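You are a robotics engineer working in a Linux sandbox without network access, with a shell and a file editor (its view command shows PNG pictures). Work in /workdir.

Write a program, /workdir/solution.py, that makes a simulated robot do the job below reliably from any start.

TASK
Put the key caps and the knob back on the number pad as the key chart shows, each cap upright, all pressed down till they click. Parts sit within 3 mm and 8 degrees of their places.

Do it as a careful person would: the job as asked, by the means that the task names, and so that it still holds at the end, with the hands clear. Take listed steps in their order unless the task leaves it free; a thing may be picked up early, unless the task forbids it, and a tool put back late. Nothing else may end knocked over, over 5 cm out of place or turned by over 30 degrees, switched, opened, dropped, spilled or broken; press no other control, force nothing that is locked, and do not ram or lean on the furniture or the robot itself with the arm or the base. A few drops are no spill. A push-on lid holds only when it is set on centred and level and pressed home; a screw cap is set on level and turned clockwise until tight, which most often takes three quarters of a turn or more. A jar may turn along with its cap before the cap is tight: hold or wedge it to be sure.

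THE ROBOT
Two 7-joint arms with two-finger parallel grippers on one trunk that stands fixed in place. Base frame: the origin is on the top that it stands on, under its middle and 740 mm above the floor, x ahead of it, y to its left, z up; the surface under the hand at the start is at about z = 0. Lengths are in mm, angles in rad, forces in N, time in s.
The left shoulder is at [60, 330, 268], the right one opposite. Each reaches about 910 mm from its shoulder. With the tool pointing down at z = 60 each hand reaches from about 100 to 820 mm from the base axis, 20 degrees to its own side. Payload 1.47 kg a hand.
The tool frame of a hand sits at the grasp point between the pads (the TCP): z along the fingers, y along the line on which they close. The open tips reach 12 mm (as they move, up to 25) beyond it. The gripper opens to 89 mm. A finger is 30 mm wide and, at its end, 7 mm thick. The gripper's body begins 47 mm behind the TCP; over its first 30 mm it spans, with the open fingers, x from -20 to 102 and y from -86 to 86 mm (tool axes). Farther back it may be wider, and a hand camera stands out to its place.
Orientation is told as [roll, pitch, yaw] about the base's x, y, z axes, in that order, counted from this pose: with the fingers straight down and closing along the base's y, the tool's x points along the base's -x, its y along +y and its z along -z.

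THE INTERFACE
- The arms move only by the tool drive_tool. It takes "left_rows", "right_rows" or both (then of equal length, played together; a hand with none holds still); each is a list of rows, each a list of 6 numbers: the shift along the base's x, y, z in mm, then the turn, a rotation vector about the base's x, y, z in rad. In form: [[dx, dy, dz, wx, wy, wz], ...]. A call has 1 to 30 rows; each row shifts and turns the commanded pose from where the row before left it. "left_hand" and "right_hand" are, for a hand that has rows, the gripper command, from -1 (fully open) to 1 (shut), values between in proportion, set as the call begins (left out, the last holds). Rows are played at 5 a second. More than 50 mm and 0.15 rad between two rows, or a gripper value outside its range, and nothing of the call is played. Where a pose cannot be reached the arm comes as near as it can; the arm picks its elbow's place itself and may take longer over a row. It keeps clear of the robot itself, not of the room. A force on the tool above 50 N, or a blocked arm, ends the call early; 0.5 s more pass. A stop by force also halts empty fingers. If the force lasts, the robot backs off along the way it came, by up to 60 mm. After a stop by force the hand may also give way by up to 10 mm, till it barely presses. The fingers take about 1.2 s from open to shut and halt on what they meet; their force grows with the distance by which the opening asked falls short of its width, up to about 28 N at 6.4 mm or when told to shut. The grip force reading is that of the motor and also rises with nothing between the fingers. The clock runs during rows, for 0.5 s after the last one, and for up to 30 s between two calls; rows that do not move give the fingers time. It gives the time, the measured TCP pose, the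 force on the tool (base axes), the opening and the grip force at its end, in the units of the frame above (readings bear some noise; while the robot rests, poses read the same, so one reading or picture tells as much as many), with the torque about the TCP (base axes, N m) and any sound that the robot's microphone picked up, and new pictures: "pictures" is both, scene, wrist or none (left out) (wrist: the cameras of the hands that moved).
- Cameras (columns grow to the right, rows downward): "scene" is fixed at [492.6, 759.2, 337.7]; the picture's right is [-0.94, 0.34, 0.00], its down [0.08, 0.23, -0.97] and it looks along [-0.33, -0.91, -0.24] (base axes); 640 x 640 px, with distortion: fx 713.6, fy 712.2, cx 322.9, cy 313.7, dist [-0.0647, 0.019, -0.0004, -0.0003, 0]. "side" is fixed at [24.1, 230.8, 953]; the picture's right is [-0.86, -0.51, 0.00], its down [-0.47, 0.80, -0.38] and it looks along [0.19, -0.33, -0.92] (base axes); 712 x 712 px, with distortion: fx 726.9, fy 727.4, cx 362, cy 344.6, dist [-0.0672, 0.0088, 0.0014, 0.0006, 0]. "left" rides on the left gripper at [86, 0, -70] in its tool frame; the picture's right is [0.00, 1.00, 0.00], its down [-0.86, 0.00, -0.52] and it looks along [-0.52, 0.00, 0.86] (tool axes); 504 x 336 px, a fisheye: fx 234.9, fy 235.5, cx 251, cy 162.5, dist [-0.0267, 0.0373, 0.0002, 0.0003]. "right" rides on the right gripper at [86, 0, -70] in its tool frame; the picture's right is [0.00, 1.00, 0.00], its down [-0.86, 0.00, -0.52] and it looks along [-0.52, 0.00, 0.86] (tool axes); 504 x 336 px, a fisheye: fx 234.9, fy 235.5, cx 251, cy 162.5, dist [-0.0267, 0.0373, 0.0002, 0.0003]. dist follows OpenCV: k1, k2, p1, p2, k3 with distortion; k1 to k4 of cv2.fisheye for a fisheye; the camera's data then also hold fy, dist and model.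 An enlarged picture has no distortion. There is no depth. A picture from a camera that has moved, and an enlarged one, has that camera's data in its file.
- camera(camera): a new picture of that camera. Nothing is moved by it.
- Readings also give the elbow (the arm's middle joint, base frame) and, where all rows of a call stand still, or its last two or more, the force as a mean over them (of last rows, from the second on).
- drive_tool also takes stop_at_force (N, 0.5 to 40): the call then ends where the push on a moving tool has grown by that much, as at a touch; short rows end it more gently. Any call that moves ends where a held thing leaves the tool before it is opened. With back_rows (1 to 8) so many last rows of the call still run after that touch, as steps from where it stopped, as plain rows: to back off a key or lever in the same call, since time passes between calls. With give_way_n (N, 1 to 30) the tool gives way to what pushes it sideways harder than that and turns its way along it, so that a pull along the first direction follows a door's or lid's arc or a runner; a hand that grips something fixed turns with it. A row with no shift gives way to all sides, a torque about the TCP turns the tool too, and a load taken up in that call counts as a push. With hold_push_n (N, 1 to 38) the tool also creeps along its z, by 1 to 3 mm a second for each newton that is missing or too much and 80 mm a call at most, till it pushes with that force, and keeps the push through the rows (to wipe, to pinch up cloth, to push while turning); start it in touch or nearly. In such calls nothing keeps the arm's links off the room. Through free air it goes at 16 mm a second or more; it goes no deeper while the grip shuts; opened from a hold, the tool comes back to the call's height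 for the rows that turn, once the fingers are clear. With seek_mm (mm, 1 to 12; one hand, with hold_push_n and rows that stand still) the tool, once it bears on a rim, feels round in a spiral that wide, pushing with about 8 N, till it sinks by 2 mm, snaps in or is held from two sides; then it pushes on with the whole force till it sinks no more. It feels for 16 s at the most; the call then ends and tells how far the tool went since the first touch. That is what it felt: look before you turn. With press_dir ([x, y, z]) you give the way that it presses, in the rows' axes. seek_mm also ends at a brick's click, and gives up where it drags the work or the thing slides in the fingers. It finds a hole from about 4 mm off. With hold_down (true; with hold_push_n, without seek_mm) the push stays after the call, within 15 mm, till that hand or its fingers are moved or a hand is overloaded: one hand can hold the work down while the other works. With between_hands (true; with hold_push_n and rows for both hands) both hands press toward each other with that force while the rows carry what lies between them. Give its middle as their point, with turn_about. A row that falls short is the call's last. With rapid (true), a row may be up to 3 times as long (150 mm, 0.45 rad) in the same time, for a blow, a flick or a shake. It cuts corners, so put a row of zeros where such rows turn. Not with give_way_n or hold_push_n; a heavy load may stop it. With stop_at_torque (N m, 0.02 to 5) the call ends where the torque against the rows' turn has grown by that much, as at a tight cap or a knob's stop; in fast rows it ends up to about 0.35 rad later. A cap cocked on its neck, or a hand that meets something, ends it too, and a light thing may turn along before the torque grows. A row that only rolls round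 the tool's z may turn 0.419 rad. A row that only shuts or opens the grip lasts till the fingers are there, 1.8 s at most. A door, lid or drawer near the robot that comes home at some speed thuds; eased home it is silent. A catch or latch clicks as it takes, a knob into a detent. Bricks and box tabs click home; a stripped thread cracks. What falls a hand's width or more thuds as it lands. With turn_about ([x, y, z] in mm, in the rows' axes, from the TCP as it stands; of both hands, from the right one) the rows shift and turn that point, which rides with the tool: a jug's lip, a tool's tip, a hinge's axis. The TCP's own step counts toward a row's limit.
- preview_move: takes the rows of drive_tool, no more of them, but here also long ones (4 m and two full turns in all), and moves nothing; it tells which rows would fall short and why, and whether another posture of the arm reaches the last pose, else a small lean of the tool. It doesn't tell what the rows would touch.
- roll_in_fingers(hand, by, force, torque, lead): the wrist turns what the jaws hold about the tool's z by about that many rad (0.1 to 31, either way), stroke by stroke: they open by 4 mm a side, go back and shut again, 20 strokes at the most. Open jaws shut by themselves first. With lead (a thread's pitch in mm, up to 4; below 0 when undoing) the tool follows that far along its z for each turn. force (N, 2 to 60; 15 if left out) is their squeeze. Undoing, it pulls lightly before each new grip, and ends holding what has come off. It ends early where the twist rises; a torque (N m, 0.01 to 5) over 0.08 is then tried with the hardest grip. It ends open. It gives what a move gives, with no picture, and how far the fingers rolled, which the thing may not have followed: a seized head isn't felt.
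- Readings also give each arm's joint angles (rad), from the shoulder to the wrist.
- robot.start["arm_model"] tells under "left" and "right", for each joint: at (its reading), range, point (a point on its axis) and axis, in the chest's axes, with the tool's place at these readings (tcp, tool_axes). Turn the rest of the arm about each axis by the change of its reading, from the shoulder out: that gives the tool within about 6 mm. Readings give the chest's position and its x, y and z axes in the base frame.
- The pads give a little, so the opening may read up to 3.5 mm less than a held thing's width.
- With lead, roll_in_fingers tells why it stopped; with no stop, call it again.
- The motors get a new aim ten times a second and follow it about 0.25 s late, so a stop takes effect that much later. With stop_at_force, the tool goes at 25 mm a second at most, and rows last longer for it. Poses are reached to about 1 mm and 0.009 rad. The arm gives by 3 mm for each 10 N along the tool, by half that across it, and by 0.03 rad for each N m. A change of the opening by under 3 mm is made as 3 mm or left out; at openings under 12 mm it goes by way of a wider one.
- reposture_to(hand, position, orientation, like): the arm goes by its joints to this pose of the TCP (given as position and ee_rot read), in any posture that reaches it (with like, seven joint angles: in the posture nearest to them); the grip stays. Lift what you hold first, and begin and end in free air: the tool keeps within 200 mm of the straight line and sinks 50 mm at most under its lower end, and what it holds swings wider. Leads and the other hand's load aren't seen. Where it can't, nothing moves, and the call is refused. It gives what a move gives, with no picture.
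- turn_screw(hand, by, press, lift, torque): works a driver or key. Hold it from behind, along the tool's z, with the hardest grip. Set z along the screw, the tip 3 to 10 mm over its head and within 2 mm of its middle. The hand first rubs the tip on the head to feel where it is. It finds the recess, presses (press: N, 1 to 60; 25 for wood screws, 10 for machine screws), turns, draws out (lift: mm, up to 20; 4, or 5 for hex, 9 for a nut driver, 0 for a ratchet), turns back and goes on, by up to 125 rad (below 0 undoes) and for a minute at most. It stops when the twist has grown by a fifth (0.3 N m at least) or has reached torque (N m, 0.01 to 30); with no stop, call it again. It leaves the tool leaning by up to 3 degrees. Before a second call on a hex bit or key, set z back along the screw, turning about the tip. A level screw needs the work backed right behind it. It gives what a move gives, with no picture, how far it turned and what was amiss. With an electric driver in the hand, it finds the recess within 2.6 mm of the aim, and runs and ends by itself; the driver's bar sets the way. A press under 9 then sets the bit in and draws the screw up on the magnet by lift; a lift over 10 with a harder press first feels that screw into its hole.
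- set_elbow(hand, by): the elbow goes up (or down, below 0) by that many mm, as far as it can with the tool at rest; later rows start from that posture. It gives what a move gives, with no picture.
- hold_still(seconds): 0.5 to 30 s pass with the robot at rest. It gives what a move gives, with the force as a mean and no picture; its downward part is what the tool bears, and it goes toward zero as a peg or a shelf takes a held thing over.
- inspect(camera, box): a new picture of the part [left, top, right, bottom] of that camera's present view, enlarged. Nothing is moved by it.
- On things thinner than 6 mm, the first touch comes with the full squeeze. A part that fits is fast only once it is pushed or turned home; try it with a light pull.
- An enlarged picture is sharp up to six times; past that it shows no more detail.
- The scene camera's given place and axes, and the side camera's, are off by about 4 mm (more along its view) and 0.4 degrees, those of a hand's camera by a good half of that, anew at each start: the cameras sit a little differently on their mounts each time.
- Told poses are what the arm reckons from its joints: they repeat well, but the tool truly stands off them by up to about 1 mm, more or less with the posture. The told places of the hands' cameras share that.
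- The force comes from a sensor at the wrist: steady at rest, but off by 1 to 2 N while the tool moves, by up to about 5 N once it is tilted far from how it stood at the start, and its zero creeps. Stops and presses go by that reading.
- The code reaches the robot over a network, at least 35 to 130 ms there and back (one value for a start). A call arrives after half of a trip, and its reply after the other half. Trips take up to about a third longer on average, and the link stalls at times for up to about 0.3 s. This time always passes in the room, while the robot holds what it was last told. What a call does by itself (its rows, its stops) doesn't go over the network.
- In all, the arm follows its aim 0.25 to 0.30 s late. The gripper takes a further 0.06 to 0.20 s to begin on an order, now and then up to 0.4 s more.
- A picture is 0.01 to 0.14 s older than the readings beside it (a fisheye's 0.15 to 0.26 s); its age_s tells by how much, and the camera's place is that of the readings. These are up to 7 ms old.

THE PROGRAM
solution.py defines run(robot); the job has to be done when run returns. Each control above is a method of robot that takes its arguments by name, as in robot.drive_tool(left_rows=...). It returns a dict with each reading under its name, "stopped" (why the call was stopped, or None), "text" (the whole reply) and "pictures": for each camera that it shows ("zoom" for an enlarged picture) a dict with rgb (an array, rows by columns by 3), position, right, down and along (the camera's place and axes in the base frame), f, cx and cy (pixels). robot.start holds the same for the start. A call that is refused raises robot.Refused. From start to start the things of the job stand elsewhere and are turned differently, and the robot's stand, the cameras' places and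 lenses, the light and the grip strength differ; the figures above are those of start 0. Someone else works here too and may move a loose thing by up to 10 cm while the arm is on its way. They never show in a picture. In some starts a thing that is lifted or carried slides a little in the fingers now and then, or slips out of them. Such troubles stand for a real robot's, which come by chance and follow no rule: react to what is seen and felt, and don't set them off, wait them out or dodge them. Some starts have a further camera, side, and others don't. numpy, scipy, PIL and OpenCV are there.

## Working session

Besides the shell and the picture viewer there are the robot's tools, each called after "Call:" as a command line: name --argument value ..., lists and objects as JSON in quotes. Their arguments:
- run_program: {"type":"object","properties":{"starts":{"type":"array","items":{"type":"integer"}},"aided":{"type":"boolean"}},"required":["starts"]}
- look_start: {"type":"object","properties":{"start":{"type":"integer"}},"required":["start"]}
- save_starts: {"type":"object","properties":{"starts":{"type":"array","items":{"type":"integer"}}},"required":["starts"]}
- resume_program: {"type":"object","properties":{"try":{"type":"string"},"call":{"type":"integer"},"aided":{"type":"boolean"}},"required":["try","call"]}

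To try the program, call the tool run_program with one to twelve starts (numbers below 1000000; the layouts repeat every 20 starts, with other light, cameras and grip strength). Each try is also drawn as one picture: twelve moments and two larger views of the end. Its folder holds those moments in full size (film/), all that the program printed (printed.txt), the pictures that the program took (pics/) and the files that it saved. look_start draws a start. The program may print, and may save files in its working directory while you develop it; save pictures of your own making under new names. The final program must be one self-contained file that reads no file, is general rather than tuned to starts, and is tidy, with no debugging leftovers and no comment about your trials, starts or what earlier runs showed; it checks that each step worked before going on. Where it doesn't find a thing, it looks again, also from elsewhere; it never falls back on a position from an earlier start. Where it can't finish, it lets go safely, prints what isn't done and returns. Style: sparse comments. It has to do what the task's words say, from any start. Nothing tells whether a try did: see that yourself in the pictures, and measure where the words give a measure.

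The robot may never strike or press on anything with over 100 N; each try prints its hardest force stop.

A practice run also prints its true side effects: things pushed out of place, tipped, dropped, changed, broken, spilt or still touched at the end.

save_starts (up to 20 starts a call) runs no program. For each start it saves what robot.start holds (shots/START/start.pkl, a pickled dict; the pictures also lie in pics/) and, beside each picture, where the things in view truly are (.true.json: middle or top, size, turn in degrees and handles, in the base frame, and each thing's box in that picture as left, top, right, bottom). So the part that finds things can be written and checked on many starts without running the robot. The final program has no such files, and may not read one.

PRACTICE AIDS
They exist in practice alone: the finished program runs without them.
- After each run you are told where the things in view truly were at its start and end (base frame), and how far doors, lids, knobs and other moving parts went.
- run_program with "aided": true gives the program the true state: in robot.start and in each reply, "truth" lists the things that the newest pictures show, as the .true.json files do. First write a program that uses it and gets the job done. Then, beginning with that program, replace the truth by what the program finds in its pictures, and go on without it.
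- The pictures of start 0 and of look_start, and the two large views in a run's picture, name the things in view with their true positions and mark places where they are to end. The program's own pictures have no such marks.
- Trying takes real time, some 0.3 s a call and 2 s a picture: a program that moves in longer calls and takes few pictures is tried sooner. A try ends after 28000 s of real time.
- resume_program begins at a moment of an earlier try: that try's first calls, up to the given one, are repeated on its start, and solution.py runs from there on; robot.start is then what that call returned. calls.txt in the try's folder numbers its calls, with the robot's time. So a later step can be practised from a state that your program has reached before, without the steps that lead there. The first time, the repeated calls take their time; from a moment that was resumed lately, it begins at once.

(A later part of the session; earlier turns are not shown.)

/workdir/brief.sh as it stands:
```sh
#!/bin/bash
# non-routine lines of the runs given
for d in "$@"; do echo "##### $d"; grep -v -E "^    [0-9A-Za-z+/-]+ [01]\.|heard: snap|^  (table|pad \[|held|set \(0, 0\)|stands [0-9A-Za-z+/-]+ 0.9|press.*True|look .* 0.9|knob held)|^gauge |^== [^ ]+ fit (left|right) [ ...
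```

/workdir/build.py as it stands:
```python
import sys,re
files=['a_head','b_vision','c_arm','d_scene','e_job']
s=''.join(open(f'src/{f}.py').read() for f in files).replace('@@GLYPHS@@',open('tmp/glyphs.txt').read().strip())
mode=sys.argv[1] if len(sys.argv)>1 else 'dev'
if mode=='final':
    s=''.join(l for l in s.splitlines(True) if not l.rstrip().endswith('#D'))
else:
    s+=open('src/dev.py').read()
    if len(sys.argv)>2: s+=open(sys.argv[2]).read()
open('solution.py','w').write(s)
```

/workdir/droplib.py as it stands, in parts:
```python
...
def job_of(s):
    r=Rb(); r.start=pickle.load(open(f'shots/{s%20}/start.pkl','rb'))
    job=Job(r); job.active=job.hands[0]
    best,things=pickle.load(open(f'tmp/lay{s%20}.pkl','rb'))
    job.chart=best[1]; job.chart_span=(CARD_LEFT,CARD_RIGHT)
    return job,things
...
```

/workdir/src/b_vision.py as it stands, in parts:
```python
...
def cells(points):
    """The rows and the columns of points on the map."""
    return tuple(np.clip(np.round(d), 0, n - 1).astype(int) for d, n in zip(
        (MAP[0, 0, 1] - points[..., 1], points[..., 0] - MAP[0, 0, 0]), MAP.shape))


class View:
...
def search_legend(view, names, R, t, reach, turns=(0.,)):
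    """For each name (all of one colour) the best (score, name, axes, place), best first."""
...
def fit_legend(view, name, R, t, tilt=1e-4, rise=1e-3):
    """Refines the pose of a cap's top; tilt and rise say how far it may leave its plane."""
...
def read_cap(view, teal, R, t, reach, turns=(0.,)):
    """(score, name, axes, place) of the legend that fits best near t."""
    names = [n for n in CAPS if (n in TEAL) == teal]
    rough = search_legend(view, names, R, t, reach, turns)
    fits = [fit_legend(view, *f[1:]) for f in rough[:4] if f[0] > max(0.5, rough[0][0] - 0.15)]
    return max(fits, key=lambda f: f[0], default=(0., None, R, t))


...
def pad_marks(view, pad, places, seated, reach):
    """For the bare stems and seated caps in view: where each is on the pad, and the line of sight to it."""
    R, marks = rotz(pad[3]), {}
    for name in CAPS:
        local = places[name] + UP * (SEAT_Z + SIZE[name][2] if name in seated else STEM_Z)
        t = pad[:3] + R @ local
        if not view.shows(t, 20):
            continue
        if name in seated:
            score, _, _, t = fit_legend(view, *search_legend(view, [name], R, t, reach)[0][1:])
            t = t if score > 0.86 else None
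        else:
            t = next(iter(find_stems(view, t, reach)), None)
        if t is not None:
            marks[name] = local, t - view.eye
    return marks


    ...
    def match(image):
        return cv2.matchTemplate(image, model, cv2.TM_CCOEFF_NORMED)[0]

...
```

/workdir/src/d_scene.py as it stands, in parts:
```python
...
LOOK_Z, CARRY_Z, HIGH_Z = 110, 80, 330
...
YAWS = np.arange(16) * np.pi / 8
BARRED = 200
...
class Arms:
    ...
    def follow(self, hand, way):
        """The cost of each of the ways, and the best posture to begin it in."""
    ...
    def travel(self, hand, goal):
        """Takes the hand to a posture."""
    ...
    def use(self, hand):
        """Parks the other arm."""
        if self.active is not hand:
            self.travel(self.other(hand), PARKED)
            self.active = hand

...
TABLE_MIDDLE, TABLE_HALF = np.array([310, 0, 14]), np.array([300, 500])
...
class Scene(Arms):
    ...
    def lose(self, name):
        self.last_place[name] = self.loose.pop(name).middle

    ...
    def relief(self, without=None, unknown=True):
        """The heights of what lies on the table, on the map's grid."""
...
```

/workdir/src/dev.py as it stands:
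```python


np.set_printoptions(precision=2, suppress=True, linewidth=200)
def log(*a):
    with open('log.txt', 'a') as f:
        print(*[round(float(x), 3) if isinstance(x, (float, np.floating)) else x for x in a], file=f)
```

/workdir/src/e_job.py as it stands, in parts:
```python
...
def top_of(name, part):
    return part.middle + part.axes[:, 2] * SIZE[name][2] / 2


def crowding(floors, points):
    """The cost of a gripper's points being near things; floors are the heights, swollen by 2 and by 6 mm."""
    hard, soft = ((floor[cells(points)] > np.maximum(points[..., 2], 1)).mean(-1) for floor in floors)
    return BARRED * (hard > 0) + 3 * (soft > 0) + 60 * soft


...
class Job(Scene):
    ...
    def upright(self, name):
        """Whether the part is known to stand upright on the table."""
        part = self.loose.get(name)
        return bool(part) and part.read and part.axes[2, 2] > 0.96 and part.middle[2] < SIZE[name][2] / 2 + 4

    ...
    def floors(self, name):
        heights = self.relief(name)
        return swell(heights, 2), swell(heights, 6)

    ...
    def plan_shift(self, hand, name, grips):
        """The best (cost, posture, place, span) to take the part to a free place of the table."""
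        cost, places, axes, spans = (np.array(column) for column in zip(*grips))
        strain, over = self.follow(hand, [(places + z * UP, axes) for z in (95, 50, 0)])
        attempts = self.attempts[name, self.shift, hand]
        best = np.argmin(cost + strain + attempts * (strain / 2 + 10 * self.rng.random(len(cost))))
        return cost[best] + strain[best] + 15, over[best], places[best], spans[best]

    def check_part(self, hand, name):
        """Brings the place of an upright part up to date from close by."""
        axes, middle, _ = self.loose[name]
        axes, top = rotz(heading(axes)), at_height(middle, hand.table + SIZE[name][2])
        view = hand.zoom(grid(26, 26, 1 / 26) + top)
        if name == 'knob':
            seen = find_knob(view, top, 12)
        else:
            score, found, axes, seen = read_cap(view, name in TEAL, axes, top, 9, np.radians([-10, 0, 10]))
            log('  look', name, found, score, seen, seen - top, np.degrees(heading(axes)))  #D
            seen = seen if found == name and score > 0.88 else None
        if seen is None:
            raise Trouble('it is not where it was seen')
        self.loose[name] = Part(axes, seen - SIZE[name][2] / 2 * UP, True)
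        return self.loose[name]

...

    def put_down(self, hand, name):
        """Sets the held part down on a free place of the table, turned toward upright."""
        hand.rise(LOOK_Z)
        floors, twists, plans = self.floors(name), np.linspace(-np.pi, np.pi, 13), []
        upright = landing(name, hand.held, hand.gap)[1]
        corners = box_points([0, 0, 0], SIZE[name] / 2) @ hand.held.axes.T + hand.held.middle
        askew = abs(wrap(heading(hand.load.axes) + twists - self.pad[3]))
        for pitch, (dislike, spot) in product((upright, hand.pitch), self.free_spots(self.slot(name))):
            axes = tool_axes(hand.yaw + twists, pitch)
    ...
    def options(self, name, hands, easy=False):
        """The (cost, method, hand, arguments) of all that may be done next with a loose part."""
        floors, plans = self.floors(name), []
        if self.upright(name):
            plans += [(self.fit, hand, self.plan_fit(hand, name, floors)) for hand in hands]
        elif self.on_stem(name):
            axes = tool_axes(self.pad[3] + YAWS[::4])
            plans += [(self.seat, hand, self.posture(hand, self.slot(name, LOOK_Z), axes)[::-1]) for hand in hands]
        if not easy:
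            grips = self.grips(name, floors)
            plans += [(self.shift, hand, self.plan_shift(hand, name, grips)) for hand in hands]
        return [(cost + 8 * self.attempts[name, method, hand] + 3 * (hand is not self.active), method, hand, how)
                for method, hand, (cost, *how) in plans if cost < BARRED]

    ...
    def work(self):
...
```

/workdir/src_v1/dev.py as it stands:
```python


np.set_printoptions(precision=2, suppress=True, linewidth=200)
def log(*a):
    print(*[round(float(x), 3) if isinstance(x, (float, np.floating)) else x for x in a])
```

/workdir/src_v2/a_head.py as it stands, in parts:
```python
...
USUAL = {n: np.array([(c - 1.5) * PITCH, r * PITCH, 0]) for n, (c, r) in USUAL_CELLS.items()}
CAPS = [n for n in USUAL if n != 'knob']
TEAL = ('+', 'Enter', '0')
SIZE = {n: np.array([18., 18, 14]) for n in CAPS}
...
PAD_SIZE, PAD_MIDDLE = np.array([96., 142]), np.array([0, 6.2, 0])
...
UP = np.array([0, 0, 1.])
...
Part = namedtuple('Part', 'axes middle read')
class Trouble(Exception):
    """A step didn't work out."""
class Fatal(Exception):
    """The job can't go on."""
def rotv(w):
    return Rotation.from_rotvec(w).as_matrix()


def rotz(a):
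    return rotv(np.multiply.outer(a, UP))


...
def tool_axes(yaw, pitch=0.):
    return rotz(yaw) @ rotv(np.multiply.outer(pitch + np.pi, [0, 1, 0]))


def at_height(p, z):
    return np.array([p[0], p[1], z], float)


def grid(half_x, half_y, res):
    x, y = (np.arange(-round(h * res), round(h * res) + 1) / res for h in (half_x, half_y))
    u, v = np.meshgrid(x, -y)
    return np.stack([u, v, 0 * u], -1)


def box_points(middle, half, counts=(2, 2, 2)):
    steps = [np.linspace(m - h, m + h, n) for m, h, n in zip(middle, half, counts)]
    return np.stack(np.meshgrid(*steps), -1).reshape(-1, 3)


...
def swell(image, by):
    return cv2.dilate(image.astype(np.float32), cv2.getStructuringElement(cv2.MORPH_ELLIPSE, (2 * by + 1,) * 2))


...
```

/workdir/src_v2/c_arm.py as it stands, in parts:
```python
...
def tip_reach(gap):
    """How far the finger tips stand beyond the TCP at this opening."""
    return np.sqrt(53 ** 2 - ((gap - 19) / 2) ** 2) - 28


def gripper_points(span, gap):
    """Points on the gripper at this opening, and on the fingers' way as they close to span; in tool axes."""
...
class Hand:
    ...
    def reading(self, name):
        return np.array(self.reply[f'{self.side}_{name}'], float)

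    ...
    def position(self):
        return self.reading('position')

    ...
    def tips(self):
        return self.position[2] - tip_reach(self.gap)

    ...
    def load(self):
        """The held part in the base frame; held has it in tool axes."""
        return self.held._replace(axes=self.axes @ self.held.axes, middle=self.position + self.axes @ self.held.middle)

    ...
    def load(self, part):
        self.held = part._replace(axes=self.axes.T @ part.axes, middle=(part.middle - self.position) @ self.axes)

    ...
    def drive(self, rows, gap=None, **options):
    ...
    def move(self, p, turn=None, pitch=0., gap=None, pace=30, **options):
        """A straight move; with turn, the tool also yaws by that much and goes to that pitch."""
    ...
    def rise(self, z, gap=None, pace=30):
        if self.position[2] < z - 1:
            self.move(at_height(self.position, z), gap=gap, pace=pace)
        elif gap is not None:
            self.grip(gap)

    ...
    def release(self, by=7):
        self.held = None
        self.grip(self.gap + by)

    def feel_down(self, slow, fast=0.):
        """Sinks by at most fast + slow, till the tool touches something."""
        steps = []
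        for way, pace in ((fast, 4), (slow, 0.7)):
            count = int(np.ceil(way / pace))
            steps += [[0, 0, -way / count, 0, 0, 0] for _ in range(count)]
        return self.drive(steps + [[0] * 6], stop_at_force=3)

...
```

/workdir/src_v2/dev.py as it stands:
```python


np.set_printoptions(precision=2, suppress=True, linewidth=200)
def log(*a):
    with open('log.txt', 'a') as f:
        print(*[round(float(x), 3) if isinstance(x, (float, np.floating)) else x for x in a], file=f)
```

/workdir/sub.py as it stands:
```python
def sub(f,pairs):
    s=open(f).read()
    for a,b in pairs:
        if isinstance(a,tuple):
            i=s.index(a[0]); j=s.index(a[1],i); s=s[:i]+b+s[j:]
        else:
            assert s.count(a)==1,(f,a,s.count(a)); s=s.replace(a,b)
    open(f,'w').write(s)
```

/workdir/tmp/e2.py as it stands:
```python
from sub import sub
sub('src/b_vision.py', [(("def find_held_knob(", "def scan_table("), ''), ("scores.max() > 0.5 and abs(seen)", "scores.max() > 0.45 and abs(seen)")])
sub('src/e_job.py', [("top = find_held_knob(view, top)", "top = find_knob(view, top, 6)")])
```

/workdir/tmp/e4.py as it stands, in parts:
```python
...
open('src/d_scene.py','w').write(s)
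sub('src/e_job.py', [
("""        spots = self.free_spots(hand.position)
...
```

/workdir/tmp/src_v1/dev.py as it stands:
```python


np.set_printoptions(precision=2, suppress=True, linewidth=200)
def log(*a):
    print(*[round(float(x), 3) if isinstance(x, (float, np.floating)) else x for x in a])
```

View /workdir/tmp/v.png

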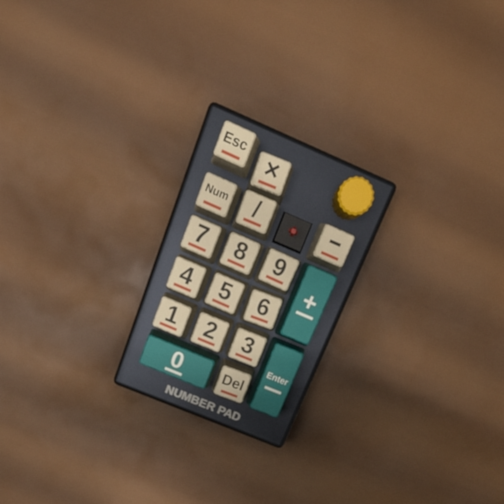

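```bash
cd /workdir && python3 - <<'E'
from sub import sub
sub('src/b_vision.py',[
("""            score, _, _, t = fit_legend(view, *search_legend(view, [name], R, t, reach)[0][1:])
            t = t if score > 0.86 else None
""","""            score, seen, _, t = read_cap(view, name in TEAL, R, t, reach)
            t = t if seen == name and score > 0.88 else None
"""),
])
sub('src/e_job.py',[
("    def check_part(self, hand, name):",'''    def plan_drag(self, hand, name, floors):
        """The best (cost, posture, place, way) to draw a part out of a tight spot with an edge of the finger tips."""
        part, ways = self.loose[name], 20 * rotz(self.pad[3] + YAWS)[:, :, 0]
        body = box_points([0, 0, 0], SIZE[name] / 2, (5, 5, 5)) @ part.axes.T
        core = part.middle + 0.7 * body + np.linspace(ways / 4, ways, 4)[:, :, None]
        toil = (BARRED * (self.relief(name)[cells(core)] > core[..., 2]).any((0, 2))
                + 60 * (swell(floors[1], 6)[cells(core[-1])] > core[-1, ..., 2]).mean(1)
                + (ways * (part.middle - TABLE_MIDDLE)).sum(1) / 1000 + 3 * self.rng.random(len(ways)))
        way, top = ways[np.argmin(toil)], part.middle + body[body[:, 2] > body[:, 2].max() - 2.5].mean(0)
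        spots = grid(4, 4, 0.25).reshape(-1, 3).repeat(len(YAWS), 0)
        axes = tool_axes(np.tile(self.pad[3] + YAWS, 9), 0.5)
        places = top + spots - axes @ [-15, 0, tip_reach(0)]
        cost, over = self.follow(hand, [(places + step, axes) for step in (95 * UP, 50 * UP, 0, way)])
        gripper = gripper_points(0, 0) @ axes.transpose(0, 2, 1) + places[:, None]
        cost += crowding(floors, np.concatenate([gripper, gripper + way], 1)) + np.linalg.norm(spots, axis=1)
        best = np.argmin(cost)
        return cost[best] + toil.min() + 90, over[best], places[best], way

    def check_part(self, hand, name):'''),
("    def put_down(self, hand, name):",'''    def drag(self, hand, name, posture, place, way):
        """Draws a part that can't be gripped a little way along, with a light press on its top."""
        self.use(hand)
        hand.rise(LOOK_Z, gap=0)
        self.travel(hand, posture)
        hand.move(place + 22 * UP, pace=22)
        if not hand.feel_down(13, 16) or abs(hand.position[2] - place[2]) > 5:
            raise Trouble('the fingers did not get onto it')
        log('  drag from', hand.position - place, hand.reading('force'))  #D
        hand.drive([[0, 0, -1.2, 0, 0, 0], *np.tile(np.r_[way / 6, 0, 0, 0], (6, 1))], stop_at_force=14)
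        log('  drag to', hand.position - place, hand.reading('force'))  #D
        self.lose(name)
        hand.rise(LOOK_Z)

    def put_down(self, hand, name):'''),
("""            plans += [(self.shift, hand, self.plan_shift(hand, name, grips)) for hand in hands]
""","""            plans += [(self.shift, hand, self.plan_shift(hand, name, grips)) for hand in hands]
            plans += [(self.drag, hand, self.plan_drag(hand, name, floors)) for hand in hands]
"""),
])
E
python3 build.py; cat > tmp/t19.py <<'E'
from droplib import *
import time
for s,seated,loc,R in [(0,['Esc','Num','/','-'],(-9.6,56,21),np.eye(3)),(0,[n for n in CAPS if n!='x'],(-9.6,56,21),np.eye(3)),(3,[n for n in CAPS if n!='x'],(-9.6,57,23),rotv([1.57,0,0])),(0,[n for n in CAPS if n not in('x','5')],(-9.6,0,26),np.eye(3)),(5,list(USUAL)[:3]+['knob','-'],(9,57,21),np.eye(3))]:
    job,things=job_of(s)
    for t in things.values():
        c=np.array(t['centre']); yaw=np.radians(t['yaw'])
        if t['name']=='number pad': job.pad=np.r_[at_height(c,0)-rotz(yaw)@PAD_MIDDLE,yaw]
    job.seated=set(seated); P=rotz(job.pad[3])
    job.loose['x']=Part(P@R,job.pad[:3]+P@loc,True)
    t0=time.time()
    for c,m,h,how in job.options('x',job.hands): print('  ',m.__name__,h.side,round(c,1),how[-1]@P if m.__name__=='drag' else '')
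    print(s,loc,time.time()-t0)
E
python3 - < tmp/t19.py; python3 - <<'E'
import glob,re,numpy as np
A=[]
for f in glob.glob('runs/024*/log.txt'):
    L=open(f).read().splitlines()
    for i,l in enumerate(L):
        m=re.match(r'  pad \[(.*)\] free z (\S+) \S+ (\d+) (\d+)',l)
        if m and L[i-1].startswith('  set'): A.append([*map(float,m[1].split()),float(m[2]),int(m[3]),int(m[4])])
A=np.array(A); print(len(A),A.std(0),np.sort(A[:,-1])[:20],np.sort(np.hypot(A[:,0],A[:,1]))[-8:])
E
```

```text
   drag left 96.7 [ 7.65 18.48  0.  ]
   drag right 99.3 [ 7.65 18.48  0.  ]
0 (-9.6, 56, 21) 3.0058600902557373
   drag left 96.7 [ 7.65 18.48  0.  ]
   drag right 99.3 [ 7.65 18.48  0.  ]
0 (-9.6, 56, 21) 2.9450345039367676
   drag left 97.7 [14.14 14.14  0.  ]
   drag right 100.6 [ 7.65 18.48  0.  ]
3 (-9.6, 57, 23) 2.6075937747955322
0 (-9.6, 0, 26) 2.4017791748046875
   shift left 188.8 
   shift right 201.5 
   drag left 95.3 [-7.65 18.48  0.  ]
   drag right 94.3 [-7.65 18.48  0.  ]
5 (9, 57, 21) 3.095810890197754
113 [2.87501273e-01 3.40323424e-01 0.00000000e+00 1.62697135e-03
 3.48207388e-01 2.57359374e+00 2.50052857e+00] [3. 4. 5. 5. 5. 5. 5. 5. 6. 6. 6. 7. 7. 7. 7. 7. 7. 7. 7. 7.] [0.79177017 0.80808415 0.85883642 0.89274856 0.93037627 1.04388697
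 1.12378824 1.14017543]
```

```bash
cd /workdir && sed -i 's/toil.min() + 90, over/toil.min() + 110, over/' src/e_job.py && cat > exp10.py <<'E'


import os, traceback


class Placer(Job):
    def easiest(self, names):
        first = [n for n in ('Esc', 'Num', '/', 'x') if n in names]
        return first[0] if first else super().easiest(names)

    def plan_drag(self, hand, name, floors):
        cost, *how = super().plan_drag(hand, name, floors)
        eager = self.eager and cost < BARRED and not self.upright(name) and not self.attempts[name, self.drag, self.hands[0]] + self.attempts[name, self.drag, self.hands[1]]
        return (cost - 110 * eager, *how)

    def set_on(self, hand, name):
        n = len(self.seated)
        if n not in self.when:
            return super().set_on(hand, name)
        self.when.remove(n)
        gap = n == 3 or self.dice.random() < 0.3
        spot = np.array([-9.2 + (n > 3) * self.dice.uniform(0, 20), 57.5, 0]) if gap else self.places[name] + np.r_[self.dice.uniform(-25, 25, 2), 0]
        foot = 2 * hand.load.middle - top_of(name, hand.load)
        hand.move(hand.position + self.pad[:3] + rotz(self.pad[3]) @ spot + (23 if gap and name in CAPS and name not in TEAL else 36) * UP - foot, stop_at_force=8)
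        hand.release()
        log('PLACED', name, spot, n)
        raise Trouble('placed')


def run(robot):
    job = Placer(robot)
    job.dice = np.random.default_rng(int(abs(robot.start['left_position'][0]) * 10 + robot.start['pictures']['left']['rgb'].sum()) % 100000)
    job.when = {3, *map(int, job.dice.integers(8, 19, 5))}
    job.eager = job.dice.random() < 0.5
    log('EAGER', job.eager)
    try:
        job.work()
    except (Trouble, Fatal) as trouble:
        print('Stopped:', trouble, traceback.format_exc())
    print('Seated:', len(job.seated), 'not', [n for n in USUAL if n not in job.seated])
E
python3 build.py dev exp10.py
```

```text
(no output)
```

Call:
run_program --starts '[0,2,4,6,13,14]'

```text
start 0: the program ran to its end; ended at 1381 s after 923 calls; force stops 0; side effects: none; picture: runs/025_start0/film.png
truly, at the start (base frame, mm): number pad middle [274.0, 2.0, 15.0], turned -90.0 degrees; volume knob middle [426.0, -72.0, 9.0], turned 124.0 degrees; key cap middle [373.0, -105.0, 7.0], turned -57.0 degrees; key cap middle [212.0, -107.0, 7.0], turned -91.0 degrees; key cap middle [313.0, 157.0, 7.0], turned 164.0 degrees; key cap middle [367.0, 191.0, 7.0], turned -114.0 degrees; key cap middle [358.0, -172.0, 7.0], turned -174.0 degrees; key cap middle [142.0, -123.0, 7.0], turned 11.0 degrees; key cap middle [275.0, 159.0, 7.0], turned 172.0 degrees; key cap middle [164.0, -8.0, 7.0], turned -62.0 degrees; long key cap middle [419.0, -154.0, 7.0], turned -93.0 degrees; key cap middle [76.0, 69.0, 7.0], turned 100.0 degrees; key cap middle [194.0, -188.0, 7.0], turned 11.0 degrees; key cap middle [241.0, 233.0, 7.0], turned -177.0 degrees; key cap middle [382.0, 22.0, 7.0], turned 172.0 degrees; key cap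 middle [109.0, 12.0, 7.0], turned -156.0 degrees
truly, at the end (base frame, mm): number pad middle [275.0, 3.0, 15.0], turned -90.0 degrees; volume knob middle [329.0, -26.0, 27.0], turned 34.0 degrees; key cap middle [328.0, 31.0, 25.0], turned -90.0 degrees; key cap middle [306.0, 31.0, 25.0], turned -90.0 degrees; key cap middle [306.0, 12.0, 25.0], turned -89.0 degrees; key cap middle [307.0, -7.0, 25.0], turned -90.0 degrees; key cap middle [307.0, -26.0, 25.0], turned -90.0 degrees; key cap middle [287.0, 31.0, 25.0], turned -90.0 degrees; key cap middle [287.0, 12.0, 25.0], turned -91.0 degrees; key cap middle [287.0, -7.0, 25.0], turned -91.0 degrees; long key cap middle [278.0, -26.0, 25.0], turned -90.0 degrees; key cap middle [268.0, 31.0, 25.0], turned -91.0 degrees; key cap middle [268.0, 12.0, 25.0], turned -89.0 degrees; key cap middle [268.0, -7.0, 25.0], turned -90.0 degrees; key cap middle [249.0, 31.0, 25.0], turned -90.0 degrees; key cap middle [249.0, 12.0, 25.0], turned -90.0 degrees
Seated: 19 not []

start 2: the program ran to its end; ended at 1231 s after 857 calls; force stops 0; side effects: none; picture: runs/025_start2/film.png
truly, at the start (base frame, mm): number pad middle [313.0, -14.0, 15.0], turned -82.0 degrees; volume knob middle [491.0, -23.0, 9.0], turned 127.0 degrees; key cap middle [367.0, -104.0, 7.0], turned -126.0 degrees; key cap middle [207.0, -69.0, 7.0], turned -57.0 degrees; key cap middle [467.0, 123.0, 7.0], turned -124.0 degrees; key cap middle [349.0, 239.0, 7.0], turned -80.0 degrees; key cap middle [452.0, -60.0, 7.0], turned -144.0 degrees; key cap middle [245.0, -114.0, 7.0], turned -45.0 degrees; key cap middle [342.0, 156.0, 7.0], turned -175.0 degrees; key cap middle [316.0, 93.0, 7.0], turned -43.0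 degrees; long key cap middle [420.0, -239.0, 7.0], turned -60.0 degrees; key cap middle [118.0, 83.0, 7.0], turned -76.0 degrees; key cap middle [216.0, -154.0, 7.0], turned -32.0 degrees; key cap middle [167.0, 115.0, 7.0], turned 135.0 degrees; key cap middle [440.0, -19.0, 7.0], turned 48.0 degrees; key cap middle [145.0, -46.0, 7.0], turned -19.0 degrees
truly, at the end (base frame, mm): number pad middle [313.0, -13.0, 15.0], turned -82.0 degrees; volume knob middle [370.0, -34.0, 27.0], turned 37.0 degrees; key cap middle [361.0, 23.0, 25.0], turned -81.0 degrees; key cap middle [340.0, 20.0, 25.0], turned -82.0 degrees; key cap middle [342.0, 1.0, 25.0], turned -82.0 degrees; key cap middle [345.0, -18.0, 25.0], turned -83.0 degrees; key cap middle [348.0, -37.0, 25.0], turned -82.0 degrees; key cap middle [321.0, 17.0, 25.0], turned -81.0 degrees; key cap middle [324.0, -2.0, 25.0], turned -81.0 degrees; key cap middle [326.0, -21.0, 25.0], turned -82.0 degrees; long key cap middle [320.0, -41.0, 25.0], turned -81.0 degrees; key cap middle [302.0, 14.0, 25.0], turned -82.0 degrees; key cap middle [305.0, -5.0, 25.0], turned -82.0 degrees; key cap middle [307.0, -24.0, 25.0], turned -82.0 degrees; key cap middle [283.0, 11.0, 25.0], turned -81.0 degrees; key cap middle [286.0, -7.0, 25.0], turned -81.0 degrees
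Seated: 19 not []

start 4: the program ran to its end; ended at 1467 s after 986 calls; force stops 0; side effects: none; picture: runs/025_start4/film.png
truly, at the start (base frame, mm): number pad middle [272.0, -16.0, 15.0], turned -85.0 degrees; volume knob middle [382.0, -13.0, 9.0], turned -168.0 degrees; key cap middle [380.0, -128.0, 7.0], turned -116.0 degrees; key cap middle [252.0, -111.0, 7.0], turned -39.0 degrees; key cap middle [397.0, 100.0, 7.0], turned -157.0 degrees; key cap middle [358.0, 260.0, 7.0], turned -74.0 degrees; key cap middle [386.0, -203.0, 7.0], turned 169.0 degrees; key cap middle [222.0, -164.0, 7.0], turned 4.0 degrees; key cap middle [198.0, 102.0, 7.0], turned -148.0 degrees; key cap middle [384.0, 51.0, 7.0], turned -97.0 degrees; long key cap middle [396.0, -253.0, 7.0], turned -80.0 degrees; key cap middle [101.0, 144.0, 7.0], turned 49.0 degrees; key cap middle [394.0, -53.0, 7.0], turned 2.0 degrees; key cap middle [154.0, 191.0, 7.0], turned -43.0 degrees; key cap middle [291.0, 72.0, 7.0], turned -95.0 degrees; key cap middle [299.0, 147.0, 7.0], turned -163.0 degrees
truly, at the end (base frame, mm): number pad middle [270.0, -16.0, 15.0], turned -85.0 degrees; volume knob middle [326.0, -40.0, 27.0], turned -24.0 degrees; key cap middle [322.0, 17.0, 25.0], turned -85.0 degrees; key cap middle [300.0, 15.0, 25.0], turned -85.0 degrees; key cap middle [301.0, -4.0, 25.0], turned -85.0 degrees; key cap middle [303.0, -23.0, 25.0], turned -85.0 degrees; key cap middle [304.0, -42.0, 25.0], turned -86.0 degrees; key cap middle [281.0, 13.0, 25.0], turned -83.0 degrees; key cap middle [282.0, -6.0, 25.0], turned -85.0 degrees; key cap middle [284.0, -25.0, 25.0], turned -85.0 degrees; long key cap middle [276.0, -45.0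, 25.0], turned -86.0 degrees; key cap middle [262.0, 12.0, 25.0], turned -86.0 degrees; key cap middle [263.0, -7.0, 25.0], turned -85.0 degrees; key cap middle [265.0, -26.0, 25.0], turned -85.0 degrees; key cap middle [243.0, 10.0, 25.0], turned -85.0 degrees; key cap middle [244.0, -9.0, 25.0], turned -85.0 degrees
Seated: 19 not []

start 6: the program ran to its end; ended at 1813 s after 1143 calls; force stops 0; side effects: none; picture: runs/025_start6/film.png
truly, at the start (base frame, mm): number pad middle [302.0, 6.0, 15.0], turned -95.0 degrees; volume knob middle [442.0, -149.0, 9.0], turned -162.0 degrees; key cap middle [431.0, -52.0, 7.0], turned -124.0 degrees; key cap middle [222.0, -114.0, 7.0], turned -110.0 degrees; key cap middle [411.0, 69.0, 7.0], turned 139.0 degrees; key cap middle [457.0, 192.0, 7.0], turned -131.0 degrees; key cap middle [348.0, -203.0, 7.0], turned -20.0 degrees; key cap middle [198.0, -71.0, 7.0], turned -50.0 degrees; key cap middle [244.0, 187.0, 7.0], turned -175.0 degrees; key cap middle [275.0, 96.0, 7.0], turned -74.0 degrees; long key cap middle [336.0, -285.0, 7.0], turned -56.0 degrees; key cap middle [191.0, 228.0, 7.0], turned -21.0 degrees; key cap middle [253.0, -180.0, 7.0], turned 13.0 degrees; key cap middle [383.0, 168.0, 7.0], turned -172.0 degrees; key cap middle [314.0, 147.0, 7.0], turned -112.0 degrees; key cap middle [217.0, 112.0, 7.0], turned 152.0 degrees
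truly, at the end (base frame, mm): number pad middle [302.0, 6.0, 15.0], turned -95.0 degrees; volume knob middle [353.0, -27.0, 27.0], turned -40.0 degrees; key cap middle [358.0, 29.0, 25.0], turned -95.0 degrees; key cap middle [337.0, 31.0, 25.0], turned -95.0 degrees; key cap middle [335.0, 12.0, 25.0], turned -99.0 degrees; key cap middle [333.0, -7.0, 25.0], turned -95.0 degrees; key cap middle [331.0, -25.0, 25.0], turned -95.0 degrees; key cap middle [318.0, 33.0, 25.0], turned -95.0 degrees; key cap middle [316.0, 14.0, 25.0], turned -94.0 degrees; key cap middle [314.0, -5.0, 25.0], turned -95.0 degrees; long key cap middle [303.0, -23.0, 25.0], turned -96.0 degrees; key cap middle [299.0, 35.0, 25.0], turned -95.0 degrees; key cap middle [297.0, 16.0, 25.0], turned -95.0 degrees; key cap middle [295.0, -3.0, 25.0], turned -92.0 degrees; key cap middle [280.0, 37.0, 25.0], turned -95.0 degrees; key cap middle [278.0, 18.0, 25.0], turned -97.0 degrees
Seated: 19 not []

start 13: the program ran to its end; ended at 1759 s after 1141 calls; force stops 0; side effects: none; picture: runs/025_start13/film.png
truly, at the start (base frame, mm): number pad middle [344.0, -56.0, 15.0], turned -110.0 degrees; volume knob middle [410.0, -191.0, 9.0], turned 82.0 degrees; key cap middle [370.0, -172.0, 7.0], turned -92.0 degrees; key cap middle [171.0, -107.0, 7.0], turned -69.0 degrees; key cap middle [396.0, 99.0, 7.0], turned 139.0 degrees; key cap middle [332.0, 198.0, 7.0], turned -104.0 degrees; key cap middle [322.0, -259.0, 7.0], turned -145.0 degrees; key cap middle [126.0, -162.0, 7.0], turned -38.0 degrees; key cap middle [177.0, 47.0, 7.0], turned -171.0 degrees; key cap middle [342.0, 80.0, 7.0], turned -109.0 degrees; long key cap middle [377.0, -277.0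, 7.0], turned -59.0 degrees; key cap middle [246.0, 181.0, 7.0], turned 39.0 degrees; key cap middle [310.0, -218.0, 7.0], turned -14.0 degrees; key cap middle [298.0, 122.0, 7.0], turned -174.0 degrees; key cap middle [345.0, 122.0, 7.0], turned -122.0 degrees; key cap middle [232.0, -33.0, 7.0], turned 156.0 degrees
truly, at the end (base frame, mm): number pad middle [344.0, -54.0, 15.0], turned -109.0 degrees; volume knob middle [385.0, -99.0, 27.0], turned -14.0 degrees; key cap middle [404.0, -45.0, 25.0], turned -109.0 degrees; key cap middle [383.0, -38.0, 25.0], turned -109.0 degrees; key cap middle [377.0, -55.0, 25.0], turned -112.0 degrees; key cap middle [371.0, -73.0, 25.0], turned -110.0 degrees; key cap middle [364.0, -91.0, 25.0], turned -109.0 degrees; key cap middle [366.0, -31.0, 25.0], turned -110.0 degrees; key cap middle [359.0, -49.0, 25.0], turned -107.0 degrees; key cap middle [353.0, -67.0, 25.0], turned -110.0 degrees; long key cap middle [337.0, -82.0, 25.0], turned -113.0 degrees; key cap middle [348.0, -25.0, 25.0], turned -109.0 degrees; key cap middle [341.0, -43.0, 25.0], turned -110.0 degrees; key cap middle [335.0, -61.0, 25.0], turned -110.0 degrees; key cap middle [330.0, -18.0, 25.0], turned -109.0 degrees; key cap middle [323.0, -36.0, 25.0], turned -110.0 degrees
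Seated: 19 not []

start 14: the program ran to its end; ended at 1758 s after 1166 calls; force stops 0; side effects: none; picture: runs/025_start14/film.png
truly, at the start (base frame, mm): number pad middle [325.0, -15.0, 15.0], turned -97.0 degrees; volume knob middle [380.0, -176.0, 9.0], turned 85.0 degrees; key cap middle [423.0, -113.0, 7.0], turned -78.0 degrees; key cap middle [203.0, -37.0, 7.0], turned -77.0 degrees; key cap middle [425.0, 170.0, 7.0], turned 142.0 degrees; key cap middle [433.0, 129.0, 7.0], turned -134.0 degrees; key cap middle [339.0, -162.0, 7.0], turned 153.0 degrees; key cap middle [215.0, -180.0, 7.0], turned -22.0 degrees; key cap middle [211.0, 117.0, 7.0], turned -152.0 degrees; key cap middle [328.0, 135.0, 7.0], turned -77.0 degrees; long key cap middle [370.0, -287.0, 7.0], turned -79.0 degrees; key cap middle [122.0, 72.0, 7.0], turned 162.0 degrees; key cap middle [338.0, -117.0, 7.0], turned 5.0 degrees; key cap middle [333.0, 227.0, 7.0], turned -164.0 degrees; key cap middle [378.0, 133.0, 7.0], turned -102.0 degrees; key cap middle [341.0, 97.0, 7.0], turned 156.0 degrees
truly, at the end (base frame, mm): number pad middle [325.0, -14.0, 15.0], turned -98.0 degrees; volume knob middle [374.0, -50.0, 27.0], turned -6.0 degrees; key cap middle [382.0, 7.0, 25.0], turned -98.0 degrees; key cap middle [360.0, 10.0, 25.0], turned -98.0 degrees; key cap middle [357.0, -9.0, 25.0], turned -98.0 degrees; key cap middle [355.0, -28.0, 25.0], turned -98.0 degrees; key cap middle [352.0, -47.0, 25.0], turned -98.0 degrees; key cap middle [341.0, 12.0, 25.0], turned -98.0 degrees; key cap middle [338.0, -7.0, 25.0], turned -98.0 degrees; key cap middle [336.0, -25.0, 25.0], turned -97.0 degrees; long key cap middle [324.0, -43.0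, 25.0], turned -98.0 degrees; key cap middle [322.0, 15.0, 25.0], turned -97.0 degrees; key cap middle [320.0, -4.0, 25.0], turned -99.0 degrees; key cap middle [317.0, -23.0, 25.0], turned -98.0 degrees; key cap middle [303.0, 18.0, 25.0], turned -98.0 degrees; key cap middle [301.0, -1.0, 25.0], turned -97.0 degrees
Seated: 19 not []
```

```bash
cd /workdir; for s in 0 2 4 6 13 14; do W=105 ./brief.sh runs/025_start$s | grep -v -E "no view|^outline|^pad \[|^gauged|^chart|^read|^found|^ knob 0\.[6-9]|^ took|weak|placed|^ shape \S+ \[[^]]* 25\. \]|^ reads|put down|shape knob|'stopped" | sed -E 's/(shift|drag|fit) (left|right) ([0-9.]+) \[[^]]*\]/\1 \2 \3/; s/^ shape (\S+) \[[^]]*\]/ shape \1/'; done
```

```text
##### runs/025_start0
EAGER False
TROUBLE x the grip missed [368.3 190.8 36.8] 12.1
TROUBLE x stopped in row 2 (right hand): the force on the tool changed by as much as was asked; the comma
PLACED 1 [-41.67 2.14 0. ] 8
 shape 1 4 0.711 [239.81 148.57 6.24] tilt 95.522
== 1 shift right 28.435 [244.38 147.45 29.43] 18.12 490.8
== 1 fit right 10.586 0 526.6
TROUBLE Del stopped in row 3 (right hand): the force on the tool changed by as much as was asked; the com
PLACED 7 [-10.03 18.95 0. ] 10
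 shape 7 4 0.647 [288.01 10.76 38.96] tilt 1.121
== 7 shift left 22.457 [293.49 10.72 59.15] 18.0 743.2
TROUBLE 5 the grip missed [ 194.7 -188.8 38.6] 12.4
PLACED 5 [ 1.69 -16.64 0. ] 11
 shape 5 4 0.702 [250.99 2.5 27.33] tilt 18.027
== 5 shift left 78.405 [251.03 10.61 57.96] 18.222 927.6
== 4 shift right 36.598 [74.09 75.55 30.53] 18.0 1015.0
== 2 shift right 27.671 [118.99 14.88 29.43] 18.0 1236.5
Seated: 19 not []
##### runs/025_start2
EAGER False
TROUBLE Esc it slipped out of the fingers [363.2 -13.9 79.3] 8.6
 shape Esc 4 0.717 [ 330.63 -113.26 7.36] tilt 95.766
== Esc shift right 26.619 [ 340.88 -110.93 29.43] 18.155 110.8
TROUBLE Esc the grip missed [261.3 173.4 39.6] 11.5
== Esc fit right 17.652 0 188.8
TROUBLE x stopped in row 2 (left hand): the force on the tool changed by as much as was asked; the comman
PLACED 5 [-13.92 -23. 0. ] 8
TROUBLE 2 stopped in row 3 (left hand): the force on the tool changed by as much as was asked; the comman
 reposture off [ 0.54 0.01 0.9 2.41 -0.01 0.73 1.21] [ 1.99 0.01 -0.55 2.41 0. 0.73 1.2 ]
PLACED Del [ 13.1 -58.52 0. ] 17
 shape Del 4 0.737 [250.52 -35.94 21.68] tilt 1.19
== Del shift right 35.489 [239.78 -37.67 41.38] 18.001 1074.5
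Seated: 19 not []
##### runs/025_start4
EAGER False
 refused right [ 1.36 -0.64 -0.81 2.21 -0.45 1.42 -2.41] [ 1.8 0. -1.9 0.95 0. 2.19 -1.5 ]
TROUBLE x stopped in row 2 (left hand): the force on the tool changed by as much as was asked; the comman
TROUBLE 1 the grip missed [292.4 72. 38.8] 12.0
PLACED 1 [-22.46 -14.93 0. ] 8
 shape 1 4 0.743 [206.55 47.12 7.71] tilt 95.803
== 1 shift left 40.907 [207.63 48.36 30.53] 18.015 473.5
== 1 fit left 17.925 2 508.3
PLACED 3 [ 8.93 -19.79 0. ] 9
 shape 3 3 0.343 [ 499.63 -303.11 11.95] tilt 77.046
 reposture off [ 0.14 -0.01 0. 2.22 -0. 0.93 -0.64] [ 0.64 -0.01 -0.49 2.22 -0.01 0.93 -0.64]
 shape 3 4 0.292 [ 547.03 -308.2 8.03] tilt 116.031
 shape 3 3 0.248 [ 552.17 -310.76 8.66] tilt 107.67
 shape 3 3 0.118 [ 513.75 -348.13 10.14] tilt 32.569
 shape 3 4 0.768 [245.22 -27.54 25.79] tilt 1.317
== 3 seat right 0.144 [ 1.02 -0.19 0. 2.62 -0. 0.71 0.93] 710.7
PLACED 8 [-26.74 15.18 0. ] 10
 shape 8 4 0.672 [275.67 12.16 38.58] tilt 1.675
== 8 shift right 21.82 [276.62 7.04 58.84] 18.003 802.2
PLACED Enter [ 6.07 -12.42 0. ] 16
 shape Enter 4 0.562 [251.48 -22.78 37.9 ] tilt 179.531
== Enter shift left 60.73 [252.23 -30.67 62.37] 37.199 1149.8
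 shape Enter 4 0.707 [ 245.38 -162.74 7.14] tilt 178.466
== Enter shift right 61.077 [ 256.18 -170.54 29.83] 37.201 1037.5
 shape Enter 4 0.712 [317.69 190.45 7.71] tilt 95.719
== Enter shift right 38.456 [316.48 189.94 28.66] 37.374 1263.2
== 0 fit left 11.816 1 1215.5
Seated: 19 not []
##### runs/025_start6
EAGER True
TROUBLE x stopped in row 2 (right hand): the force on the tool changed by as much as was asked; the comma
TROUBLE 1 stopped in row 3 (right hand): the force on the tool changed by as much as was asked; the comma
TROUBLE 2 it slipped out of the fingers [232.9 89.3 79.5] 11.6
 shape 2 4 0.723 [260.87 93. 7.54] tilt 179.585
== 2 drag right -1.177 [ 0.94 0.29 0. 1.96 0.46 1.21 -2.34] [259.29 93.09 42.92] [17.69 -9.32 0. ] 606.0
 drag from [ 0.11 -0.49 -0.12] [0. 0.5 0.6]
 drag to [16.61 -9.89 -0.32] [-1.1 0.7 2.6]
 shape 2 4 0.711 [277.52 82.84 8.12] tilt 179.289
== 2 shift right 57.361 [280.77 96.11 30.53] 18.0 646.9
 shape 2 4 0.694 [261.18 130.64 7.78] tilt 95.501
== 2 shift right 33.434 [250.98 133.21 29.43] 18.109 698.8
== 2 fit right 10.603 0 736.9
PLACED 2 [ 0.08 -19.52 0. ] 10
 shape 2 4 0.757 [268.65 -0.27 27.33] tilt 100.05
== 2 shift left 60.523 [268.65 -0.27 49.44] 17.262 192.6
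 shape 2 4 0.749 [301.65 112.47 7.01] tilt 94.364
== 2 shift left 36.471 [303.69 108.23 29.43] 18.117 880.7
 set (1.2, 0) [-0.17 -0.34 24.34] True [ 0.01 -0.55 21.04] home 21.502 [-0.2 0.2 0.2]
PLACED 3 [ 2.02 -38.88 0. ] 13
== 3 shift left 16.333 [310.17 76.76 26.5 ] 18.0 1082.4
PLACED Enter [ 46.07 -10.82 0. ] 15
 shape Enter 4 0.592 [278.2 -38.16 20.46] tilt 167.826
== Enter drag left 1.161 [277.36 -42.58 56.63] [-15.4 -12.77 0. ] 1
 drag from [ 0.64 -0.02 -0.63] [ 0.3 -0.1 0.5]
 drag to [-15.16 -12.02 -1.73] [0.3 0. 0. ]
 shape Enter 4 0.686 [273.04 -67.49 6.84] tilt 179.646
== Enter shift left 57.813 [269.37 -80.3 29.83] 37.2 1329.7
 shape Enter 4 0.668 [ 260.8 -154.94 6.64] tilt 96.251
== Enter shift left 36.276 [ 250.79 -157.45 28.67] 37.218 1383.0
TROUBLE 0 it slipped out of the fingers [239.2 -2.6 79.7] 12.0
 shape 0 4 0.704 [169.64 10.84 6.32] tilt 178.485
== 0 drag left -1.616 [ 0.97 -0.19 0. 2.56 0.57 1.02 -2.24] [168.3 10.33 41.69] [17.68 -9.35 0. ] 1509.4
 drag from [-0.2 0.17 0.31] [0.5 0.3 1.2]
 drag to [17.3 -9.13 0.11] [-0.6 0.6 3.5]
 shape 0 4 0.699 [186.98 1.18 6.89] tilt 178.632
== 0 shift left 62.152 [191.17 2.83 28.67] 37.201 1551.6
 shape 0 4 0.626 [ 359.22 -116.82 5.93] tilt 96.441
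== 0 shift right 32.977 [ 366.43 -109.45 28.63] 37.628 835.3
Seated: 19 not []
##### runs/025_start13
EAGER False
TROUBLE x stopped in row 2 (left hand): the force on the tool changed by as much as was asked; the comman
TROUBLE 7 the grip missed [ 126.1 -161.3 36.5] 12.1
== 7 fit left 12.183 1 332.1
PLACED 5 [-31.01 20.09 0. ] 8
 shape 5 4 0.636 [365.67 -29.11 37.43] tilt 5.776
== 5 shift left 23.763 [362.89 -27.25 58.95] 18.026 519.8
PLACED Del [ -2.64 -57.96 0. ] 13
 shape Del 4 0.708 [288.55 -22.84 20.89] tilt 0.77
== Del shift left 25.566 [283.53 -20.31 43.85] 18.0 816.4
PLACED + [-0.01 57.5 0. ] 14
 shape + 4 0.529 [397.29 -71.24 27.87] tilt 129.91
 shape + 4 0.525 [394.75 -73.7 31.04] tilt 143.73
 shape + 4 0.522 [396.17 -70.93 28.58] tilt 135.994
 shape + 4 0.527 [395.2 -70.86 28.16] tilt 139.451
 shape + 4 0.56 [397.29 -71.64 28.48] tilt 134.932
== + shift right 78.058 [392.97 -67.48 58.8 ] 25.837 1197.0
TROUBLE + the grip missed [392.7 -67.7 58.6] 8.0
 shape + 4 0.679 [402.8 -73.16 21.22] tilt 0.517
== + drag right 112.89 [403.95 -72.77 56.6 ] [18.87 -6.62 0. ] 1404.
 drag from [-0.55 0.07 0.2 ] [-0.7 -0.2 0.6]
 drag to [17.85 -6.43 -1.1 ] [-0.7 -0.1 -0.1]
 shape + 4 0.576 [417.98 -79.05 15.14] tilt 140.869
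== + shift left 82.35 [417.98 -79.05 40.92] 23.229 1334.4
 shape + 4 0.681 [ 260.98 -140.45 17.38] tilt 96.691
== + shift left 33.293 [ 267.89 -135.91 36.1 ] 18.133 1504.2
PLACED + [38.2 4.9 0. ] 17
 shape + 4 0.686 [ 287.28 -190.55 9.08] tilt 95.754
== + shift left 45.37 [ 278.22 -200.32 29.82] 37.238 1590.7
== + fit left 16.507 2 1625.9
Seated: 19 not []
##### runs/025_start14
EAGER False
TROUBLE Num it slipped out of the fingers [357.8 10.2 70.4] 12.0
 shape Num 4 0.678 [360.44 65.83 5.55] tilt 179.594
== Num shift right 60.75 [357.79 73.65 30.53] 18.0 140.6
 shape Num 4 0.605 [274.76 191.28 6.47] tilt 96.091
== Num shift right 36.578 [264.41 193.11 29.43] 18.158 190.1
TROUBLE x stopped in row 2 (right hand): the force on the tool changed by as much as was asked; the comma
PLACED 5 [ 8.09 -18.15 0. ] 8
 refused right [ 1.3 -0.31 0.04 2.53 0.01 0.92 -0.63] [ 0.8 0.22 0.9 2.04 -0.2 0.98 -1.73]
 refused right [ 0.99 -0.06 0.03 2.09 0.2 0.88 -0.66] [ 0.8 0.22 0.9 2.04 -0.2 0.98 -1.73]
 refused right [ 0.97 -0.09 0.04 1.93 0.18 1.08 -0.63] [ 0.8 0.22 0.9 2.04 -0.2 0.98 -1.73]
 refused right [ 0.94 -0.39 0.01 2.13 0. 1.4 -1.41] [ 0.8 0.22 0.9 2.04 -0.2 0.98 -1.73]
 shape 5 4 0.516 [-15.23 39.2 11.49] tilt 113.431
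 shape 5 4 0.783 [298.11 -13.05 24.77] tilt 42.764
== 5 shift right 27.617 [298.11 -13.05 48.73] 18.071 635.6
PLACED 6 [-12.43 10.39 0. ] 9
 shape 6 4 0.725 [328.58 -1.42 37.76] tilt 0.4
== 6 shift right 22.341 [322.49 -0.45 58.75] 18.0 787.3
TROUBLE 1 it slipped out of the fingers [302.6 18.1 79.5] 11.5
== 1 shift right 16.333 [336.68 58.64 26.5 ] 18.0 894.7
PLACED 3 [ 2.93 -13.24 0. ] 12
 shape 3 4 0.575 [305.25 -15.46 36.16] tilt 152.79
== 3 shift right 63.094 [305.25 -15.46 58.74] 20.769 1072.9
 shape 3 4 0.683 [372.88 152.12 7.28] tilt 92.646
== 3 shift left 31.052 [367.66 161.25 29.43] 18.064 52.6
PLACED 7 [-38.51 16.77 0. ] 13
 shape 7 4 0.707 [330.02 97.98 7.81] tilt 94.859
== 7 shift left 25.302 [320.92 92.72 29.43] 18.118 1262.4
TROUBLE 0 it slipped out of the fingers [257.1 -25.4 80.2] 12.5
 shape 0 4 0.703 [197.95 -20.98 7.14] tilt 179.693
== 0 shift left 57.808 [202.04 -33.67 29.83] 37.2 1463.9
 shape 0 4 0.668 [ 262.66 -153.15 7.86] tilt 96.143
== 0 shift left 33.3 [ 252.86 -156.36 28.67] 37.221 1515.7
PLACED Del [ 8.93 -30.74 0. ] 17
Seated: 19 not []
```

```bash
cd /workdir && cat > exp11.py <<'E'


import os, traceback


class Placer(Job):
    left = 2

    def easiest(self, names):
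        first = [n for n in ('Esc', 'Num', '/', 'x') if n in names]
        if not first:
            raise Fatal('enough')
        return first[0]

    def set_on(self, hand, name):
        if name != 'x' or not self.left:
            return super().set_on(hand, name)
        self.left -= 1
        spot = np.array([-9.3, 57.8, 0])
        for z in (43, 22.5):
            foot = 2 * hand.load.middle - top_of(name, hand.load)
            hand.move(hand.position + self.pad[:3] + rotz(self.pad[3]) @ spot + z * UP - foot, stop_at_force=8)
        hand.release()
        log('PLACED', name, spot)
        raise Trouble('placed')


def run(robot):
    job = Placer(robot)
    try:
        job.work()
    except (Trouble, Fatal) as trouble:
        print('Stopped:', trouble)
    print('Seated:', job.seated)
E
python3 build.py dev exp11.py
```

```text
(no output)
```

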